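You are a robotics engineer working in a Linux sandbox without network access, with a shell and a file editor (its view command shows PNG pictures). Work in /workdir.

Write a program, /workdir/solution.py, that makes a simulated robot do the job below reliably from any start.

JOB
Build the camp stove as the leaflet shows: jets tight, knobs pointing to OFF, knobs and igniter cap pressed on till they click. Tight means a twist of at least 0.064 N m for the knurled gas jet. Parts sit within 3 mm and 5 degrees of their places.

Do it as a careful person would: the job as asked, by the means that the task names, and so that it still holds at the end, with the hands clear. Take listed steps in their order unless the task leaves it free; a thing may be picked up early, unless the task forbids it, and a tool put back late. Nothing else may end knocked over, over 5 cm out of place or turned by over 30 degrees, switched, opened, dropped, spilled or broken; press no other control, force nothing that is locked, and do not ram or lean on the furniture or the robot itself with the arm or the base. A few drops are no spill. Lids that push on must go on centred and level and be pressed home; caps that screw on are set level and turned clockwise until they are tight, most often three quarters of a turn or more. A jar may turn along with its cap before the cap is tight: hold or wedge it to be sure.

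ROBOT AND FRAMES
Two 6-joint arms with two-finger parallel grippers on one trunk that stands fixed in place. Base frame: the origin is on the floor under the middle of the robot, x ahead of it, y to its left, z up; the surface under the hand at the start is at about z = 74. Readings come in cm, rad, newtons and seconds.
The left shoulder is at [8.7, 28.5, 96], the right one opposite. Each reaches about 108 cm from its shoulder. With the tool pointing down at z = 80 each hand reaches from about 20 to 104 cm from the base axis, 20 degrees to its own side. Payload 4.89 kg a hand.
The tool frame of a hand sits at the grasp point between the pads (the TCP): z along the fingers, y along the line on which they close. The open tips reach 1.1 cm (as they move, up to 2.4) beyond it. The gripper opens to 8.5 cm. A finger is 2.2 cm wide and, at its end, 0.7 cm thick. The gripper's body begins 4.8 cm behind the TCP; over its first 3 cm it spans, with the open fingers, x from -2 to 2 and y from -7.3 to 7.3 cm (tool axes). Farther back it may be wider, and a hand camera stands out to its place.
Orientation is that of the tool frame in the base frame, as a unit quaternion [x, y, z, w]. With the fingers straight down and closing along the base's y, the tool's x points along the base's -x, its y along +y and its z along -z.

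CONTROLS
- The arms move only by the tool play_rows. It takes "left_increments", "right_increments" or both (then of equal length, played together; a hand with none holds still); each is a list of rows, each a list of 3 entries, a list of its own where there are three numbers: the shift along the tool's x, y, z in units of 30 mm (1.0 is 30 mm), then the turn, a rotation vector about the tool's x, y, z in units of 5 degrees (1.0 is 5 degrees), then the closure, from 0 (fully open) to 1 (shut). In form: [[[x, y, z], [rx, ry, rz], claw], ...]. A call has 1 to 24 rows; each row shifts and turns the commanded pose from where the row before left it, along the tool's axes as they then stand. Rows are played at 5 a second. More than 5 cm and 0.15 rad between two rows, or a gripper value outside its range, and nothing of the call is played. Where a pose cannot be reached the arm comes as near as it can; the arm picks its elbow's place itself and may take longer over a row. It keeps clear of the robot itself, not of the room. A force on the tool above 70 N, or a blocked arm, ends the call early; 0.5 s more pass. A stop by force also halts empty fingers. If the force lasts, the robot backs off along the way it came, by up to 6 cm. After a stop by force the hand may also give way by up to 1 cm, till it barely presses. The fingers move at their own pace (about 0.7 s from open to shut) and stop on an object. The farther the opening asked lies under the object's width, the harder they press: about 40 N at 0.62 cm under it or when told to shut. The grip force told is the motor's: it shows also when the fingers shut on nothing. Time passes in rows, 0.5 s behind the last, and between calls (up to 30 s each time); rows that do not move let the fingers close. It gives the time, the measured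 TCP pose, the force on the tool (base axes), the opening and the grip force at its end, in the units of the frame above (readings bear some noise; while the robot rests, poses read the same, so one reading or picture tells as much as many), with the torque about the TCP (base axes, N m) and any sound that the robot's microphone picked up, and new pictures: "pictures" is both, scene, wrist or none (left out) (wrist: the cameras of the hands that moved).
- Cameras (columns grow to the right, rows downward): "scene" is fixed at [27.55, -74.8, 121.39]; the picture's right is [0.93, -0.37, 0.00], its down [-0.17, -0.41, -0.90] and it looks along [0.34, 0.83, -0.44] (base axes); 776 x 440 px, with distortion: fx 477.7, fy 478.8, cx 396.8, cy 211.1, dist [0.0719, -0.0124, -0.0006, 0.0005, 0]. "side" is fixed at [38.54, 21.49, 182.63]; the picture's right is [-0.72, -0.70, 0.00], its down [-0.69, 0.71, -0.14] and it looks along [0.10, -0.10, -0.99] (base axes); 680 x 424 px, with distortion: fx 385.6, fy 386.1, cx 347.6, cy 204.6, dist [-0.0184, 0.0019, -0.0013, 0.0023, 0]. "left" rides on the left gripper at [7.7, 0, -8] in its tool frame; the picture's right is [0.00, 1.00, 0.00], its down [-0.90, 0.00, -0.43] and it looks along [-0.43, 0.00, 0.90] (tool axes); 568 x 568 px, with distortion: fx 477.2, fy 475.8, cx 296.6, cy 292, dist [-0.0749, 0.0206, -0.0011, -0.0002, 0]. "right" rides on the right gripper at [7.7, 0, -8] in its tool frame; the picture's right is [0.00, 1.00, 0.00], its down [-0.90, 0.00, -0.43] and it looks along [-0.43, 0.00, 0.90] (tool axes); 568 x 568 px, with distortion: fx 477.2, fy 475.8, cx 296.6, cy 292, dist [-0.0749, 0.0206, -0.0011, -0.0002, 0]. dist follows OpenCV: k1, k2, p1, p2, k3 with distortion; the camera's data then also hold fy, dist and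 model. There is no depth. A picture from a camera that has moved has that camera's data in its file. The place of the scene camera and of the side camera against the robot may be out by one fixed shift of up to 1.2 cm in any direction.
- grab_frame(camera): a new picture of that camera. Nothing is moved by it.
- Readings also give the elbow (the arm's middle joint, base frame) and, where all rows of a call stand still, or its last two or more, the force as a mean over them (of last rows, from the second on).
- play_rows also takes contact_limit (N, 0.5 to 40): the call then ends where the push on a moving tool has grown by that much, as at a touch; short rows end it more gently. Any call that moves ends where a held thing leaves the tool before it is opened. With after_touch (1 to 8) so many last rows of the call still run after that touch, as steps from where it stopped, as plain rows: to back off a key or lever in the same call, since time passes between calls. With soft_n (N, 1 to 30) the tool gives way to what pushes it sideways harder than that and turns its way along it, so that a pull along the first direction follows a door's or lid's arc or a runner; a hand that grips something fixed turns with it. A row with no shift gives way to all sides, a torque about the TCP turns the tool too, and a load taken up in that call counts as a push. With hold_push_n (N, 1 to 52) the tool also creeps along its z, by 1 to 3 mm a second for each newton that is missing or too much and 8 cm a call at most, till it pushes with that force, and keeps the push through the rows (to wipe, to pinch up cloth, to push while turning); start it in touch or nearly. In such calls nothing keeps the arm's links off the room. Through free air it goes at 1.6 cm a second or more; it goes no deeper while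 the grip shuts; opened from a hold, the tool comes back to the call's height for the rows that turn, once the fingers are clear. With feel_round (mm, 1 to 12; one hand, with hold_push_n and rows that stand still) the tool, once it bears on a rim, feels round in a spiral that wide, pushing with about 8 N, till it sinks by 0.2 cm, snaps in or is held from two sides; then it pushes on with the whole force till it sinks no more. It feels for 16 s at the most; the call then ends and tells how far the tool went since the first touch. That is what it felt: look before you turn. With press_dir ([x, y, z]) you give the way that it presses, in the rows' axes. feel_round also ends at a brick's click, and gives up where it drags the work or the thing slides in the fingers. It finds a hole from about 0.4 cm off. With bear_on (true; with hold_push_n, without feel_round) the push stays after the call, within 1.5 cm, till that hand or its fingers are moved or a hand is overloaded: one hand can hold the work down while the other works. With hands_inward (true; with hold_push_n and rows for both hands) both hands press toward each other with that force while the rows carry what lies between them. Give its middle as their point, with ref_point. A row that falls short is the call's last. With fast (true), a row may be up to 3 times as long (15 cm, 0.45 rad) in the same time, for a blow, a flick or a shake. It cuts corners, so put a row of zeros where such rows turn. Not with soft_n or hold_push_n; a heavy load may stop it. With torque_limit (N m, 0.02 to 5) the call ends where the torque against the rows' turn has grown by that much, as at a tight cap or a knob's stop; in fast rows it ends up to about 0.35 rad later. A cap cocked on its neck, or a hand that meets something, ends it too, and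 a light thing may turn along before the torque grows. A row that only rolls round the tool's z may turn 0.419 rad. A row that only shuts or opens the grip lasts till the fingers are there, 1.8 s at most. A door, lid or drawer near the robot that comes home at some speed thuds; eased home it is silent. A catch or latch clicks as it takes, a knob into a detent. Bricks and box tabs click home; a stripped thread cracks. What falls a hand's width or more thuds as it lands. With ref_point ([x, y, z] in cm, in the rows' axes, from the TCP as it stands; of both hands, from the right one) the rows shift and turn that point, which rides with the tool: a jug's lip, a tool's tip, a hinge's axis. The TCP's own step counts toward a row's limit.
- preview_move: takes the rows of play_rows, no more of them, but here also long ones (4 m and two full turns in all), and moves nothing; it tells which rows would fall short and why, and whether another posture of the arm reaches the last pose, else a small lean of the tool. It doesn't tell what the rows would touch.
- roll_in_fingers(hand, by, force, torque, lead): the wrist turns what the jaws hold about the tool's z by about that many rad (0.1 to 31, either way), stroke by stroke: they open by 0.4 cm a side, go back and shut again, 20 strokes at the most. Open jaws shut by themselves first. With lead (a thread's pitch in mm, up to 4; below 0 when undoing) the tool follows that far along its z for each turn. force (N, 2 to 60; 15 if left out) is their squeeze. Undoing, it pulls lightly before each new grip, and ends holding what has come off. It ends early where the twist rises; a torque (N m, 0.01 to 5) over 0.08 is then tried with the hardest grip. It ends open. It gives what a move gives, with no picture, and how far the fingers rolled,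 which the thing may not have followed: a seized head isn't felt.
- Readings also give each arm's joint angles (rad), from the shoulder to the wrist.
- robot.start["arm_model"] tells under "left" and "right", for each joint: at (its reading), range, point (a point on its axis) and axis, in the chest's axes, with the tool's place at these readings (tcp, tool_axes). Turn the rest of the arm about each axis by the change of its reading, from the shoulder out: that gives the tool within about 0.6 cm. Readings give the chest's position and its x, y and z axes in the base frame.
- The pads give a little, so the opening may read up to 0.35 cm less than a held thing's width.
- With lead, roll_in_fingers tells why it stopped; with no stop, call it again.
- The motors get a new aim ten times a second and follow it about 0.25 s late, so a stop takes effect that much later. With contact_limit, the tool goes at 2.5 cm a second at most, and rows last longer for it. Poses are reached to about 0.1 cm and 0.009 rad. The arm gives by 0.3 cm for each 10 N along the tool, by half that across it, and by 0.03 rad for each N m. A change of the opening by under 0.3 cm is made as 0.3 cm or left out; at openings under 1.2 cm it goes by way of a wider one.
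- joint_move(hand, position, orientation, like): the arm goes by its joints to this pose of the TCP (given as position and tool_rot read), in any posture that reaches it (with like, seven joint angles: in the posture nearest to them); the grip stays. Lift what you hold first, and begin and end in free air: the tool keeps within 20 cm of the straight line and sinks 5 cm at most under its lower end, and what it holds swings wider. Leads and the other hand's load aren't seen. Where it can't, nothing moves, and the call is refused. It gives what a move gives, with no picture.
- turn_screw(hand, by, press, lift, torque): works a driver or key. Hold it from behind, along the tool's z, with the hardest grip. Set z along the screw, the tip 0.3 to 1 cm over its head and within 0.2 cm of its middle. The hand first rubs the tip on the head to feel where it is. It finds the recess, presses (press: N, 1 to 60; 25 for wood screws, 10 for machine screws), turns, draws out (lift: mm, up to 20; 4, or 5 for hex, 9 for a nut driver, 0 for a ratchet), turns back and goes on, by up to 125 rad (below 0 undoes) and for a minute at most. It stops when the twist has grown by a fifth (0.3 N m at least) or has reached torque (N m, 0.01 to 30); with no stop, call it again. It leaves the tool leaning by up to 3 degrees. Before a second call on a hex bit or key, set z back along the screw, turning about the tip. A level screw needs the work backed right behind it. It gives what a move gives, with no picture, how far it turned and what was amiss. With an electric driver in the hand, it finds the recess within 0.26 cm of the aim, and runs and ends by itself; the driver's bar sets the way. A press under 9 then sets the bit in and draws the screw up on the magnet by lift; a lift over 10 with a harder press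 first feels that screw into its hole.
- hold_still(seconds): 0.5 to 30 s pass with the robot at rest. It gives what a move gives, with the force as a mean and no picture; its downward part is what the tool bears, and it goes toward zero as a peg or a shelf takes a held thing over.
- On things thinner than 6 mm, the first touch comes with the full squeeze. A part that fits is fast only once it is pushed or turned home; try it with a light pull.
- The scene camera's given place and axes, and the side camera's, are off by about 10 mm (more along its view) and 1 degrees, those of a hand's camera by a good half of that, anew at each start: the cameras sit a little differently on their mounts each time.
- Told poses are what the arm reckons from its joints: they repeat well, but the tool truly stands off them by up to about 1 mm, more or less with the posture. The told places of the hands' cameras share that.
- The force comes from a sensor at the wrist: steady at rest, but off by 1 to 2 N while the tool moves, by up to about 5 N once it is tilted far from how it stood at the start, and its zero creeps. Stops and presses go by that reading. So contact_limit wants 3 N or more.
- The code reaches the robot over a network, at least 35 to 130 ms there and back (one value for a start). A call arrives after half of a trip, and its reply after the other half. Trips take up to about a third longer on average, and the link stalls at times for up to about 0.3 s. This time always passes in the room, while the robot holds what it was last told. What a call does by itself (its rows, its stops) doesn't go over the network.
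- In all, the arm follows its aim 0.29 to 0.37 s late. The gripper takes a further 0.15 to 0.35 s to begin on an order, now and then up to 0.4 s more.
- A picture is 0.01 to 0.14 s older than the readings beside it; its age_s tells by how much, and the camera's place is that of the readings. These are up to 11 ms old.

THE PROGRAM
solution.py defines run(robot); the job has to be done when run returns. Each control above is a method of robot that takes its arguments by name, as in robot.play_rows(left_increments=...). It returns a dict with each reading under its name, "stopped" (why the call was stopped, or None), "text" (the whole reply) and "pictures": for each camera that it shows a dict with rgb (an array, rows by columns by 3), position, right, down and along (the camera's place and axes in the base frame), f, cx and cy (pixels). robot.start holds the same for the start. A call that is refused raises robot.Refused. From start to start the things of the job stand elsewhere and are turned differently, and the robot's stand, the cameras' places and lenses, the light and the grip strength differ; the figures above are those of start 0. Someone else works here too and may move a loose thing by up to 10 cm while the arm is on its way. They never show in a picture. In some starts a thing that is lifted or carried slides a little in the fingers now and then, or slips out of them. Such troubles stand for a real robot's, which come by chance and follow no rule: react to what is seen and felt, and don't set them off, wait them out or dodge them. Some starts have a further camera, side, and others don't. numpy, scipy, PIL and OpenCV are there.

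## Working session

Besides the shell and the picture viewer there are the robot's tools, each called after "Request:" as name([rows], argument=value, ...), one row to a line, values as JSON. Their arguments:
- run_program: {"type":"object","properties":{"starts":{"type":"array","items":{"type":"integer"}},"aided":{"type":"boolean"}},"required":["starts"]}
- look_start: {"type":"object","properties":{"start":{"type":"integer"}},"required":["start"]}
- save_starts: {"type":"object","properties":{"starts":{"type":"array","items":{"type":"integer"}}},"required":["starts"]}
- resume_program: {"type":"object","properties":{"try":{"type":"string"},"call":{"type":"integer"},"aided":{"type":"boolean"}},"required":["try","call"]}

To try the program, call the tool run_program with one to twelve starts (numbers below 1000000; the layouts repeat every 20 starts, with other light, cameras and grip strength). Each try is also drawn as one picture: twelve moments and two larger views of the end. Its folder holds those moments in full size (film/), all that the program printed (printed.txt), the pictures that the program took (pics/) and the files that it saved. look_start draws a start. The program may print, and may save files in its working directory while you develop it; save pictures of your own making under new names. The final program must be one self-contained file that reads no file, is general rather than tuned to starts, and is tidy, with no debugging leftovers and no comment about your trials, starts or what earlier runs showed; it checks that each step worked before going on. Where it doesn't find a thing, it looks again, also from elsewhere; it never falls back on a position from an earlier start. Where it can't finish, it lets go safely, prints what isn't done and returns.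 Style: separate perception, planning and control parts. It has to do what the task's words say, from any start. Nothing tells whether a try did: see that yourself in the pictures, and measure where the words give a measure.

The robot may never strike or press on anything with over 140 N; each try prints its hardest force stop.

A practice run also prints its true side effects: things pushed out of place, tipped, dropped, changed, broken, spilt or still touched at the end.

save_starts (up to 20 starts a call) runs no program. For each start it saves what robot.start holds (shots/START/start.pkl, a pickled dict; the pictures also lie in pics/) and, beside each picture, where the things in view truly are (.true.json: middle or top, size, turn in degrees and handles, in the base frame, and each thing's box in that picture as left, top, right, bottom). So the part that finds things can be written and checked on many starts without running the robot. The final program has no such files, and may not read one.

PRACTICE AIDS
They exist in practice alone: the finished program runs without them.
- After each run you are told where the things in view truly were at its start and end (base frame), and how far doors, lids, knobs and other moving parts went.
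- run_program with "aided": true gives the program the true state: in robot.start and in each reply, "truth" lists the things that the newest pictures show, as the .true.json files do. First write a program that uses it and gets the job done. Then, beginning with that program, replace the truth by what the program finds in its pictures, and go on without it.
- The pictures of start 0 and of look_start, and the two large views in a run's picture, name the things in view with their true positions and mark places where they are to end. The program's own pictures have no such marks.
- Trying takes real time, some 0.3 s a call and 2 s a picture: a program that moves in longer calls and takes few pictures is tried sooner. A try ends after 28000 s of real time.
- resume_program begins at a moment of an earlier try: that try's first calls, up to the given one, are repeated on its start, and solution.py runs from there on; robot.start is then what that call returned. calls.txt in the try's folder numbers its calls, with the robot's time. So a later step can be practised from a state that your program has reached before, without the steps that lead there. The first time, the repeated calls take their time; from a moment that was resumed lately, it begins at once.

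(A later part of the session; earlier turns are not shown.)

```bash
cd /workdir; sed -n 1,300p dev/p2_perception.py
```

```text
# ==================================================================== perception

class Camera:
    """What has been learnt about one hand camera: its seat on the mount and its white balance."""

    def __init__(self):
        self.correction = np.eye(4)
        self.white = np.ones(3, np.float32)
        self.slack = 0.7

    def balance(self, views):
        pixels = np.log(np.vstack([view.raw[::4, ::4].reshape(-1, 3) for view in views]) + 4.0)
        tints = (pixels - pixels[:, 1:2])[pixels[:, 1] > np.log(60)]
        grey = np.zeros(3)
        for spread in (0.2, 0.12, 0.08, 0.06):
            near = tints[norm(tints - grey, axis=1) < spread]
            if len(near) > 200:
                grey = np.median(near, axis=0)
        self.white = np.exp(-grey).astype(np.float32)


class View:
    """One picture with the place it was taken from."""

    def __init__(self, picture, camera, tool, opening):
        self.raw, self.camera, self.tool = picture['rgb'], camera, tool
        self.matrix = np.array([[picture['f'], 0, picture['cx']], [0, picture['fy'], picture['cy']], [0, 0, 1.0]])
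        self.distortion = np.array(picture['dist'], float)
        axes = np.column_stack([picture['right'], picture['down'], picture['along']])
        self.told = shift(*picture['position'])
        self.told[:3, :3] = Rotation.from_matrix(axes).as_matrix()
        self.fingers = Thing(fingers(opening), tool)
        self.size = np.array(self.raw.shape[1::-1])
        self.images = {}

    @property
    def pose(self):
        return self.told @ self.camera.correction

    @property
    def eye(self):
        return self.pose[:3, 3]

    def project(self, points):
        local = moved(inv(self.pose), points)
        depth = np.maximum(local[..., 2], 0.5)
        x, y = np.clip(local[..., 0] / depth, -1.5, 1.5), np.clip(local[..., 1] / depth, -1.5, 1.5)
        k1, k2, p1, p2, k3 = self.distortion
        rr = x * x + y * y
        gain = 1 + rr * (k1 + rr * (k2 + rr * k3))
        bent = np.stack([x * gain + 2 * p1 * x * y + p2 * (rr + 2 * x * x),
                         y * gain + p1 * (rr + 2 * y * y) + 2 * p2 * x * y], -1)
        return bent * self.matrix.diagonal()[:2] + self.matrix[:2, 2]

    def on_level(self, pixels, height):
        flat = cv2.undistortPoints(np.asarray(pixels, float).reshape(-1, 1, 2), self.matrix, self.distortion)
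        rays = np.column_stack([flat.reshape(-1, 2), np.ones(len(flat))]) @ self.pose[:3, :3].T
        return self.eye + rays * (height - self.eye[2]) / np.minimum(rays[:, 2:], -1e-3)

    def sees(self, points, others=(), pad=0.1):
        pixels = self.project(points)
        seen = ((pixels > 3) & (pixels < self.size - 4)).all(1)
        for thing, margin in [(self.fingers, self.camera.slack)] + [(other, pad) for other in others]:
            if seen.any():
                seen[seen] = ~thing.hides(self.eye, points[seen], margin)
        return seen

    def image(self, name):
        """The balanced picture ('rgb'), or a map of how well each pixel has a colour."""
        if name not in self.images:
            if name == 'rgb':
                self.images[name] = cv2.GaussianBlur(self.raw * self.camera.white, (0, 0), 0.8)
            else:
                self.images[name] = colour_map(self.image('rgb'), name).astype(np.float32)
        return self.images[name]

    def sample(self, name, pixels):
        grid = pixels.astype(np.float32)
        return cv2.remap(self.image(name), grid[..., 0], grid[..., 1], cv2.INTER_LINEAR,
                         borderMode=cv2.BORDER_REPLICATE)


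def colour_map(rgb, name):
    red, green, blue = np.log(rgb + 5).transpose(2, 0, 1)
    warm, yellow, level = red - green, green - blue, rgb[..., 1]
    if name == 'any':
        return np.ones_like(level)
    if name == 'brass':
        return ramp(yellow - 2 * warm, 0.15, 0.4) * ramp(yellow, 0.4, 0.6) * ramp(warm, -0.04, 0.05)
    if name == 'green':
        return ramp(0.3 * yellow - warm, 0.03, 0.14) * ramp(yellow, 0.9, 0.75) * ramp(yellow, 0.03, 0.12)
    if name == 'red':
        return ramp(warm - yellow, 0.15, 0.4)
    if name == 'print':
        detail = np.abs(np.log((level + 5) / (cv2.GaussianBlur(level, (0, 0), 3) + 5)))
        paper = colour_map(rgb, 'pale')
        return paper * ramp(cv2.GaussianBlur(detail * cv2.erode(colour_map(rgb, 'steel'), np.ones((9, 9))), (0, 0), 10), 0.005, 0.02)
    darkest, brightest = {'black': (0, 95), 'dark': (0, 140), 'steel': (50, 999), 'pale': (75, 999), 'white': (140, 999)}[name]
    grey = ramp(np.hypot(warm, yellow) - 0.25 * ramp(level, 90, 40), 0.25, 0.13)
    return grey * ramp(level, darkest - 15, darkest + 15) * ramp(level, brightest + 20, brightest - 20)


# ---- fitting a model's edges to pictures

@dataclass
class Edges:
    """Points along the edges that a thing should show in one view."""
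    view: View
    points: np.ndarray
    pixels: np.ndarray
    normals: np.ndarray
    signs: np.ndarray       # as in Mark, and OUTLINE on the thing's outline
    share: float            # of all its edges that are in sight


OUTLINE = 2


def along_loop(view, corners, spacing):
    """Evenly spaced points on a closed line, and the outward normals of its image."""
    pixels = view.project(corners)
    sides = np.roll(pixels, -1, 0) - pixels
    lengths = norm(sides, axis=1) + 1e-9
    ends = np.cumsum(lengths)
    at = np.arange(spacing / 2, ends[-1], spacing)
    side = np.searchsorted(ends, at)
    back = ((ends[side] - at) / lengths[side])[:, None]
    points = corners[side] * back + np.roll(corners, -1, 0)[side] * (1 - back)
    winding = np.sign((pixels[:, 0] * sides[:, 1] - pixels[:, 1] * sides[:, 0]).sum())
    return points, winding * unit(sides[side])[:, ::-1] * (1, -1)


def expected_edges(thing, view, others):
    kind = thing.kind
    eye = moved(inv(thing.pose), view.eye[None])[0]
    spacing = np.clip(50 * kind.radius / norm(eye - kind.middle), 2, 6)
    found = []
    for solid in kind.solids:
        corners = moved(thing.pose, solid.corners)
        hull = cv2.convexHull(view.project(corners).astype(np.float32), returnPoints=False).ravel()
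        points, normals = along_loop(view, corners[hull], spacing)
        local, free = moved(inv(thing.pose), points), np.ones(len(points), bool)
        for other in kind.solids:
            if other is not solid and len(points):
                free &= np.isinf(other.entry(eye, local, 0.02))
        found.append((points[free], normals[free], np.full(free.sum(), OUTLINE)))
    for mark in kind.marks:
        if mark.facing * unit(eye - mark.line.mean(0))[2] > (0.85 if mark.sunk else 0.3):
            points, normals = along_loop(view, moved(thing.pose, mark.line), spacing)
            free = mark.sunk | ~thing.hides(view.eye, points, 0.0)
            found.append((points[free], normals[free], np.full(free.sum(), mark.sign)))
    points, normals, signs = (np.concatenate(column) for column in zip(*found))
    seen = view.sees(points, others)
    return Edges(view, points[seen], view.project(points[seen]), normals[seen], signs[seen],
                 seen.sum() / max(len(seen), 1))


STEP = 0.5


def edge_response(edges, colour, span):
    """How much each place across each edge looks like that edge; STEP pixels apart, span each way."""
    across = np.arange(-span - 3, span + 3.1, STEP)
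    grid = edges.pixels[:, None] + edges.normals[:, None] * across[:, None]
    rgb = edges.view.sample('rgb', grid)
    slope = gaussian_filter1d(rgb, 1.2, axis=1, order=1) / STEP / (gaussian_filter1d(rgb.mean(2), 3, axis=1) + 30)[..., None]
    signs = edges.signs[:, None]
    strength = np.where(np.abs(signs) == 1, np.maximum(signs * slope.mean(2), 0), norm(slope, axis=2) / 3 ** 0.5)
    mask = edges.view.sample(colour, grid)
    inside, outside = np.roll(mask, 5, 1), np.roll(mask, -5, 1)
    weight = np.where(signs == OUTLINE, 0.15 + 0.35 * inside + 0.5 * np.maximum(inside - outside, 0), 1.0)
    return (weight * strength / (strength + 0.04))[:, 6:-6], strength[:, 6:-6]


def nearest_edges(edges, colour, window):
    """For each edge point: the offset in pixels of the likeliest edge close by, and how clear it is."""
    span = int(2 * window) + 2
    response, strength = edge_response(edges, colour, span)
    across = np.arange(-span, span + 0.1, STEP)[1:-1]
    before, here, after = strength[:, :-2], strength[:, 1:-1], strength[:, 2:]
    merit = response[:, 1:-1] * ((here >= before) & (here > after))
    best = np.arange(len(merit)), (merit * np.exp(-0.5 * (across / window) ** 2)).argmax(1)
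    fine = 0.5 * (before[best] - after[best]) / np.minimum(before[best] - 2 * here[best] + after[best], -1e-9)
    return across[best[1]] + STEP * np.clip(fine, -1, 1), merit[best]


def edge_motion(edges, about, scope):
    """How many pixels each edge moves outward when each freedom is used in full."""
    columns = []
    for step in np.diag(scope)[scope > 0]:
        nudged = moved(about @ twist(0.01 * step) @ inv(about), edges.points)
        columns.append(((edges.view.project(nudged) - edges.pixels) * edges.normals).sum(1) / 0.01)
    return np.column_stack(columns)


def vote(sights, colour, motion):
    """The step within the scope that brings most edge points onto edges in the pictures."""
    span = int(np.clip(np.abs(motion).sum(1).max(), 4, 70))
    response = np.vstack([edge_response(edges, colour, span)[0] for edges in sights])
    chosen = np.linspace(0, len(motion) - 1, min(len(motion), 350)).astype(int)
    response, motion = response[chosen], motion[chosen].astype(np.float32)
    freedoms, random = motion.shape[1], np.random.default_rng(0)
    best, size, count = np.zeros(freedoms), 1.0, min(1200, 40 ** freedoms)
    rows = np.arange(len(motion))[:, None]
    while True:
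        grain = size * np.median(norm(motion, axis=1)) / count ** (1 / freedoms)
        steps = np.vstack([best, np.clip(best + random.uniform(-size, size, (count, freedoms)), -1, 1)])
        smooth = gaussian_filter1d(response, max(0.7 * grain, 0.4) / STEP, axis=1)
        columns = np.clip((motion @ steps.T.astype(np.float32) + span) / STEP + 0.5, 0, response.shape[1] - 1)
        votes = smooth[rows, columns.astype(int)].mean(0) * (1 - 0.1 * (steps ** 2).mean(1))
        best, size = steps[votes.argmax()], size * 0.4
        if grain < 0.7:
            return best


def fit(thing, views, scope, others=(), about=None, search=True):
    """Move a model until its edges lie on those in the pictures.

    scope bounds three shifts and three turns in the frame `about` (the thing's own if None).
    Returns the pose and the support for it, from 0 to 1.
    """
    scope, trial = np.array(scope, float), Thing(thing.kind, thing.pose)
    about = thing.pose if about is None else about
    colour, total = thing.kind.colour, np.zeros(np.count_nonzero(scope))
    others = [other for other in others if other is not thing]
    for window in ([None] if search else []) + [2.5, 1.5, 1.0]:
        sights = edges_in_sight(trial, views, others)
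        if not sights:
            return thing.pose, 0.0
        motion = np.vstack([edge_motion(edges, about, scope) for edges in sights])
        if window is None:
            step = vote(sights, colour, motion)
        else:
            offsets, merits = np.hstack([nearest_edges(edges, colour, window) for edges in sights])
            step = np.zeros(len(total))
            for _ in range(4):
                weights = merits ** 2 / (1 + ((offsets - motion @ step) / (0.6 * window)) ** 2) ** 2
                normal = motion.T @ (motion * weights[:, None]) + 3 * np.eye(len(step))
                step = np.linalg.solve(normal, motion.T @ (weights * offsets) - 3 * total)
        total = np.clip(total + step, -1.5, 1.5)
        full = np.zeros(6)
        full[scope > 0] = total
        trial.pose = about @ twist(full * scope) @ inv(about) @ thing.pose
    return trial.pose, support(trial, views, others)


def edges_in_sight(thing, views, others):
    near = [view for view in views if np.abs(view.project(thing.middle[None]) - view.size / 2).max()
            < view.size[0] * (0.5 + thing.kind.radius / norm(thing.middle - view.eye))]
    sights = [expected_edges(thing, view, others) for view in near]
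    return [edges for edges in sights if len(edges.points) >= 12]


def in_sight(thing, views, others, share):
    """Whether two views should show at least that share of its edges."""
    sights = edges_in_sight(thing, views, [other for other in others if other is not thing])
    return sum(edges.share > share for edges in sights) >= 2


def edge_merits(thing, views, others):
    """How clear an edge is found at each point where the thing should show one, and the share of it in sight."""
    merits, share = [np.zeros(0)], 0.0
    for edges in edges_in_sight(thing, views, [other for other in others if other is not thing]):
        offsets, merit = nearest_edges(edges, thing.kind.colour, 1.2)
        merits.append(merit * np.exp(-0.5 * (offsets / 1.3) ** 2))
        share = max(share, edges.share)
    return np.concatenate(merits), share


def support(thing, views, others):
    merits, share = edge_merits(thing, views, others)
    return float(merits.mean() * min(1.0, max(share / 0.7, len(merits) / 120))) if len(merits) else 0.0


def calibrate(camera, views, stove):
    """Find the camera's true seat, with the stove's place and heading, from views of the bare stove."""
    sightings = []
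    for view in views:
        pose, merit = fit(Thing(FITTINGS, stove), [view], (1.5, 1.5, 0.8, 0, 0, 2))
        pose, merit = fit(Thing(FITTINGS, pose), [view], (0.3, 0.3, 0.5, 2, 2, 1), search=False)
        if merit > 0.3:
            sightings.append((view, pose))
    if len(sightings) < 2:
        return None
    for _ in range(3):
        data = []
        for view, pose in sightings:
            edges = expected_edges(Thing(FITTINGS, pose), view, ())
            offsets, merits = nearest_edges(edges, 'black', 1.2)
            weights = merits * np.where(edges.signs == OUTLINE, 0.4, 1.0)
            data.append((view, moved(inv(pose), edges.points), edges.pixels + edges.normals * offsets[:, None],
                         edges.normals * weights[:, None]))

        def stove_at(values):
            return stove @ shift(*values[6:8]) @ turn(Z, values[8])

        def errors(values):
            camera.correction = twist(values[:6])
```

```bash
cd /workdir; sed -n 301,581p dev/p2_perception.py
```

```text
            return np.concatenate([((view.project(moved(stove_at(values), points)) - pixels) * normals).sum(1)
                                   for view, points, pixels, normals in data] + [0.5 * values[:6]])

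        values = least_squares(errors, np.r_[untwist(camera.correction), np.zeros(3)], loss='soft_l1', f_scale=0.3).x
        camera.correction, stove = twist(values[:6]), stove_at(values)
        sightings = [(view, stove) for view, _ in sightings]
    camera.slack = 0.15
    return stove


# ---- finding things anywhere on the table

class Floor:
    """A grid over the table, for laying many views on top of each other."""

    def __init__(self, cell, xs=(25, 130), ys=(-75, 75)):
        self.cell = cell
        self.grid = np.stack(np.meshgrid(np.arange(*xs, cell), np.arange(*ys, cell), indexing='ij'), -1)

    def points(self, height):
        return np.dstack([self.grid, np.full(self.grid.shape[:2], height)])

    def colours(self, views, colour, height, others):
        """The share of the views in which each cell at that height has the colour."""
        points = self.points(height)
        total, count = np.zeros((2,) + points.shape[:2], np.float32)
        for view in views:
            seen = view.sees(points.reshape(-1, 3), others).reshape(total.shape)
            total += seen * view.sample(colour, view.project(points))
            count += seen
        return (total + 0.02) / (count + 0.1)

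    def match(self, views, things, base, heights, band, headings, others=(), count=3, colour=None):
        """The likeliest poses, at height base, of a group of things given in the group's own frame."""
        size = int((max(norm(moved(t.pose, t.kind.corners)[:, :2], axis=1).max() for t in things) + band) / self.cell)
        near = Floor(self.cell, *[(-size * self.cell, (size + 0.5) * self.cell)] * 2)
        layers = []
        for kind, height in itertools.product({thing.kind: 0 for thing in things}, heights):
            gap = np.min([thing.distance(near.points(height)) for thing in things if thing.kind is kind], axis=0)
            inside, around = gap < self.cell / 2, (gap >= self.cell) & (gap < band)
            layers.append((self.colours(views, colour or kind.colour, base + height, others),
                           (inside / inside.sum() - around / around.sum()).astype(np.float32)))
        best, best_heading = np.full((2,) + self.grid.shape[:2], -1.0)
        for angle in headings:
            rotation = cv2.getRotationMatrix2D((size, size), float(angle), 1)
            score = sum(cv2.filter2D(layer, -1, cv2.warpAffine(kernel, rotation, kernel.shape)) for layer, kernel in layers)
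            best_heading[score > best], best = angle, np.maximum(best, score)
        poses = []
        for _ in range(count):
            peak = np.unravel_index(best.argmax(), best.shape)
            poses.append(shift(*self.grid[peak], base) @ turn(Z, best_heading[peak]))
            best[norm(self.grid - self.grid[peak], axis=2) < 2.0] = -1
        return poses


RACK_SCOPE = (1.5, 1.2, 0, 0, 0, 5)


def best_fit(kind, poses, views, scope, others=()):
    return max((fit(Thing(kind, pose), views, scope, others) for pose in poses), key=lambda result: result[1])


def find_stove(views, table, others=()):
    guesses = Floor(0.5).match(views, [Thing(CASE, np.eye(4))], table + DECK_HEIGHT, [-0.01], 2.5, range(0, 180, 3))
    return best_fit(FITTINGS, [pose @ turn(Z, angle) for pose in guesses for angle in (0, 180)],
                    views, (2, 2, 0, 0, 0, 4), others)


def find_leaflet(views, table, others):
    guesses = Floor(1.0).match(views, [Thing(LEAFLET, np.eye(4))], table, [0.1, 4, 8], 4, range(-35, 36, 5),
                               others, 5, 'print')
    guesses = [fit(Thing(LEAFLET, pose), views, (4, 4, 0, 0, 0, 8), others)[0] for pose in guesses]
    return best_fit(LEAFLET, guesses, views, (2, 2, 0, 0, 0, 4), others)


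def find_rack(views, table, kind, layout, others):
    """A rack, the plates that stand in it as in the layout, and their mean support."""
    top = min(plate.pose[2, 3] + plate.kind.high[2] for plate in layout)
    options = []
    for guess in Floor(0.3).match(views, layout, table, [top - 0.2, top - 1.2], 1.7, range(0, 360, 4), others):
        plates = [Thing(plate.kind, guess @ plate.pose) for plate in layout]
        pose, merit = fit(Thing(kind, guess), views, RACK_SCOPE, others + plates)
        rack = Thing(kind, pose)
        fits = [fit_in_slot(Thing(plate.kind, pose @ plate.pose), views, others + [rack]) for plate in layout]
        options.append((rack, [Thing(plate.kind, found) for plate, (found, _) in zip(layout, fits)],
                        np.mean([merit] + [merit for _, merit in fits])))
    return max(options, key=lambda option: option[2])


def fit_in_slot(plate, views, others):
    """A plate may have slid along its slot and may lean in it."""
    others = [other for other in others if other is not plate]
    return fit(Thing(plate.kind, upright(plate.pose)), views, (1.3, 0.05, 0, 6, 0, 0), others)


def covered(view, things, pad):
    """The mask of the pixels that these things and the fingers cover."""
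    mask = np.zeros(view.raw.shape[:2], np.uint8)
    for thing in list(things) + [view.fingers]:
        margin = pad + view.camera.slack * (thing is view.fingers)
        for solid in thing.kind.solids:
            corners = solid.corners + margin * np.sign(solid.corners - solid.corners.mean(0))
            hull = cv2.convexHull(view.project(moved(thing.pose, corners)).round().astype(np.int32))
            cv2.fillConvexPoly(mask, hull, 1)
    return mask > 0


def blobs(views, kind, level, others):
    """Places on a level where some view shows a patch of the kind's colour and about its size."""
    places = []
    for view in views:
        mask = (view.image(kind.colour) > 0.5) & ~covered(view, others, 0.25)
        mask = cv2.morphologyEx(mask.astype(np.uint8), cv2.MORPH_OPEN, np.ones((3, 3), np.uint8))
        _, _, stats, centres = cv2.connectedComponentsWithStats(mask)
        if len(centres) > 1:
            for point, area in zip(view.on_level(centres[1:], level + kind.middle[2]), stats[1:, 4]):
                full = np.pi * (kind.high[0] * view.matrix[0, 0] / norm(point - view.eye)) ** 2
                if 0.25 < area / full < 2.6 and 25 < point[0] < 125 and abs(point[1]) < 75:
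                    places.append((abs(np.log(area / full)), point))
    distinct = []
    for _, point in sorted(places, key=lambda place: place[0]):
        if all(norm(point - other) > 1.2 for other in distinct):
            distinct.append(point)
    return distinct


def find_standing(views, kinds, level, others):
    """Round parts that stand upright on a level, each with its support, best first."""
    fits = []
    for kind in kinds:
        for point in blobs(views, kind, level, others):
            pose, merit = fit(Thing(kind, shift(*point[:2], level)), views, (1.2, 1.2, 0, 0, 0, 0), others)
            fits.append((Thing(kind, pose), merit))
    found = []
    for thing, merit in sorted(fits, key=lambda result: -result[1]):
        if all(norm(thing.middle - other.middle) > 0.9 * (thing.kind.high[0] + other.kind.high[0]) for other, _ in found):
            found.append((thing, merit))
    return found


def read_arrow(pose, views, others=()):
    """A knob's pose turned so that its x is along the arrow, and the support for the arrow."""
    guesses = [pose @ turn(Z, angle) for angle in range(0, 360, 30)]
    arrow, merit = best_fit(ARROW, guesses, views, (0.15, 0.15, 0, 0, 0, 22), others)
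    return pose @ turn(Z, heading(inv(pose) @ arrow)), merit


# ---- finding a part that may lie in any way

def fresh_edges(view, colour, others):
    """A map of the edges that border on a colour and that no known thing accounts for."""
    rgb = view.image('rgb')
    slope = np.hypot(*(norm(cv2.Sobel(rgb, -1, *order, scale=0.125), axis=2) for order in ((1, 0), (0, 1))))
    slope /= 3 ** 0.5 * (cv2.GaussianBlur(rgb.mean(2), (0, 0), 1.5) + 30)
    detailed = [thing for thing in others if thing.kind is not CASE and thing.kind not in RACKS]
    fresh = np.where(covered(view, detailed, 0.1), 0.4, 1).astype(np.float32)
    for edges in (edges for thing in others for edges in edges_in_sight(thing, [view], others)):
        for pixel, reach in zip(edges.pixels, 3 * edges.normals[:, ::-1] * (1, -1)):
            cv2.line(fresh, *((pixel + side * reach).round().astype(int).tolist() for side in (-1, 1)), 0.25, 5)
    mask = cv2.dilate(view.image(colour), np.ones((5, 5)))
    return cv2.dilate(ramp(slope, 0.015, 0.06) * mask * fresh, np.ones((3, 3)))


class Volume:
    """For each small cell of the room over the table: how well the views agree that a new edge runs through it."""
    CELL = 0.3

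    def __init__(self, views, colour, centre, others):
        axes = [np.arange(low, high, self.CELL) for low, high in zip(centre - (24, 24, -0.3), centre + (24, 24, 19))]
        self.origin = np.array([axis[0] for axis in axes])
        self.values = np.zeros([len(axis) for axis in axes], np.float32)
        points = np.stack(np.meshgrid(*axes, indexing='ij'), -1).reshape(len(axes[0]), -1, 3)
        marks = np.array([cv2.remap(fresh_edges(view, colour, others), view.project(points).astype(np.float32), None,
                                    cv2.INTER_NEAREST).ravel() for view in views])
        cells = np.flatnonzero(marks.sum(0) > 0.3 * len(views))
        points = points.reshape(-1, 3)[cells]
        seen = np.array([view.sees(points, others, 0.0) for view in views])
        free = gaps(points[:, None], 0.0, others) > 0.1
        self.values.flat[cells] = free * ((seen * marks[:, cells]).sum(0) / (np.maximum(seen.sum(0), 2.5) + 0.3)) ** 2
        self.wide = gaussian_filter(self.values, 1.1)

    def best_points(self, values, count):
        cells = np.argpartition(-values.ravel(), count)[:count]
        cells = cells[np.argsort(-values.flat[cells])]
        return self.origin + self.CELL * np.column_stack(np.unravel_index(cells, values.shape))

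    def at(self, values, points):
        cells = np.clip(((points - self.origin) / self.CELL).round().astype(int), -1, np.array(values.shape) - 1)
        return values[cells[..., 0], cells[..., 1], cells[..., 2]]


def distinct(poses, places, apart, count):
    """The first few of these poses whose places lie apart from each other."""
    chosen, left = [], np.ones(len(poses), bool)
    while left.any() and len(chosen) < count:
        chosen.append(left.argmax())
        left &= np.abs(places - places[chosen[-1]]).max(1) > apart
    return poses[chosen]


def plate_guesses(kind, volume):
    """Lay the plate's outline through pairs of likely cells, then shake the best poses into place."""
    random = np.random.default_rng(0)
    grid = np.array([(x, 0, z) for x in np.arange(kind.low[0], kind.high[0] + 0.01, 0.1) for z in np.arange(0, kind.high[2] + 0.01, 0.1)])
    model = Thing(kind, np.eye(4))
    beside = np.array([model.distance(grid + step) > 0.01 for step in (0.1 * X, -0.1 * X, 0.1 * Z, -0.1 * Z)])
    rim = np.flatnonzero((model.distance(grid) < 0.01) & beside.any(0))
    outline = distinct(grid[rim], grid[rim], 0.75, 99)
    tangents = np.where(beside[:2, rim].any(0)[:, None], Z, X)
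    points = volume.best_points(volume.values, 3000)
    pairs = points[(random.random((40000, 2)) ** 1.5 * len(points)).astype(int)]
    pairs = pairs[np.abs(norm(pairs[:, 0] - pairs[:, 1], axis=1) - 6) < 3]
    on_line = volume.at(volume.values, pairs[:, :1] + np.linspace(0, 1, 12)[:, None] * (pairs[:, 1:] - pairs[:, :1])).mean(1)
    pairs = pairs[np.argsort(-on_line)]
    pairs = distinct(pairs, np.hstack([pairs.mean(1), np.abs(pairs[:, 0] - pairs[:, 1])]), 1.2, 150)
    pair, spot = random.integers(len(pairs), size=200000), random.integers(len(rim), size=200000)

    def frames(origins, along, across):
        poses, third = np.tile(np.eye(4), (len(along), 1, 1)), unit(np.cross(along, across))
        poses[:, :3] = np.stack([along, np.cross(third, along), third, origins], -1)
        return poses

    poses = (frames(pairs[pair].mean(1), unit(pairs[pair, 1] - pairs[pair, 0]), random.normal(size=(len(pair), 3)))
             @ inv(frames(grid[rim], tangents, Y))[spot])
    centred = shift(*kind.middle)
    poses = poses[np.argsort(-volume.at(volume.wide, moved(poses, outline)).mean(1))[:400]]
    for size in np.geomspace(1, 0.15, 10):
        steps = random.normal(size=(len(poses), 60, 6)) * size * (0.5, 0.3, 0.5, 5, 4, 4) * (np.arange(60) > 0)[:, None]
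        tried = poses[:, None] @ centred @ twist(steps) @ inv(centred)
        scores = volume.at(volume.wide if size > 0.4 else volume.values, moved(tried, outline)).mean(2)
        poses = tried[np.arange(len(poses)), scores.argmax(1)][np.argsort(-scores.max(1))[:int(0.85 * len(poses))]]
    return distinct(poses, np.hstack([poses[:, :3, 3], 8 * poses[:, :3, 2], 8 * np.abs(poses[:, :3, 1])]), 0.8, 10)


def round_guesses(kind, volume):
    """Lay the part's rims into the thickest clouds of likely cells: upright, upside down, askew and on its side."""
    clouds = volume.best_points(gaussian_filter(volume.values, 0.7 * kind.high[0] / volume.CELL), 20000)
    attitudes = np.array([turn(Z, yaw) @ turn(Y, tilt) @ shift(*-kind.middle)
                          for tilt in range(0, 181, 30) for yaw in range(0, 360, 45 if tilt % 180 else 360)])
    rims = moved(attitudes, kind.solids[0].corners[::5])
    steps = np.array(list(itertools.product(np.linspace(-1, 1, 9), repeat=3))) * 0.7 * kind.high[0]
    for cloud in distinct(clouds, clouds, 1.3 * kind.high[0], 5):
        scores = volume.at(volume.wide, cloud + steps[:, None, None] + rims).mean(2)
        yield [shift(*cloud + step) @ attitude for step, attitude in zip(steps[scores.argmax(0)], attitudes)]


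def fit_freely(part, views, others, reach, angle, search=True):
    """Fit a part in all its freedoms. Returns it with the evidence for it, which is below 0 if it isn't there."""
    scope = (reach, reach, reach, angle, angle, angle * part.kind.flat)
    part = Thing(part.kind, fit(part, views, scope, others, part.centred, search)[0])
    points = part.skin()
    inside = (gaps(points[:, None], 0.0, others) < -0.12) | (points[:, 2] < TABLE_HEIGHT - 0.5)
    merits, _ = edge_merits(part, views, others)
    return part, (merits * ramp(inside.mean(), 0.4, 0.2) - 0.25).sum() - 1


def right_way_up(part, views, others):
    """Parts look much the same when turned over, so fit both ways and weigh the fine detail."""
    options = []
    for pose in (part.pose, part.turned(X, 180)):
        option, evidence = fit_freely(Thing(part.kind, pose), views, others, 0.3, 6)
        if part.kind is KNOB:
            option.pose = read_arrow(option.pose, views, others + [option])[0]
            evidence += (edge_merits(Thing(ARROW, option.pose), views, others + [option])[0] - 0.25).sum()
        options.append((evidence, option))
    return max(options, key=lambda option: option[0])[1]


def find_anywhere(kind, views, centre, likely, others):
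    """A part that is at one of the likely poses or anywhere around a spot on the table, and the support for it."""
    volume, guesses = Volume(views, kind.colour, centre, others), list(likely)
    if kind.flat:
        guesses += list(plate_guesses(kind, volume))
    else:
        for poses in round_guesses(kind, volume):
            rough = [fit_freely(Thing(kind, pose), views[:3], others, 0.8, 20, False) for pose in poses]
            guesses += [part.pose for part, _ in sorted(rough, key=lambda result: -result[1])[:3]] + [poses[0], poses[-1]]
    fits = [fit_freely(Thing(kind, pose), views, others, *((0.5, 7) if kind.flat else (0.9, 15))) for pose in guesses]
    part, evidence = max(fits, key=lambda result: result[1])
    part = right_way_up(part, views, others)
    return part, support(part, views, others) * (evidence > 0)
```

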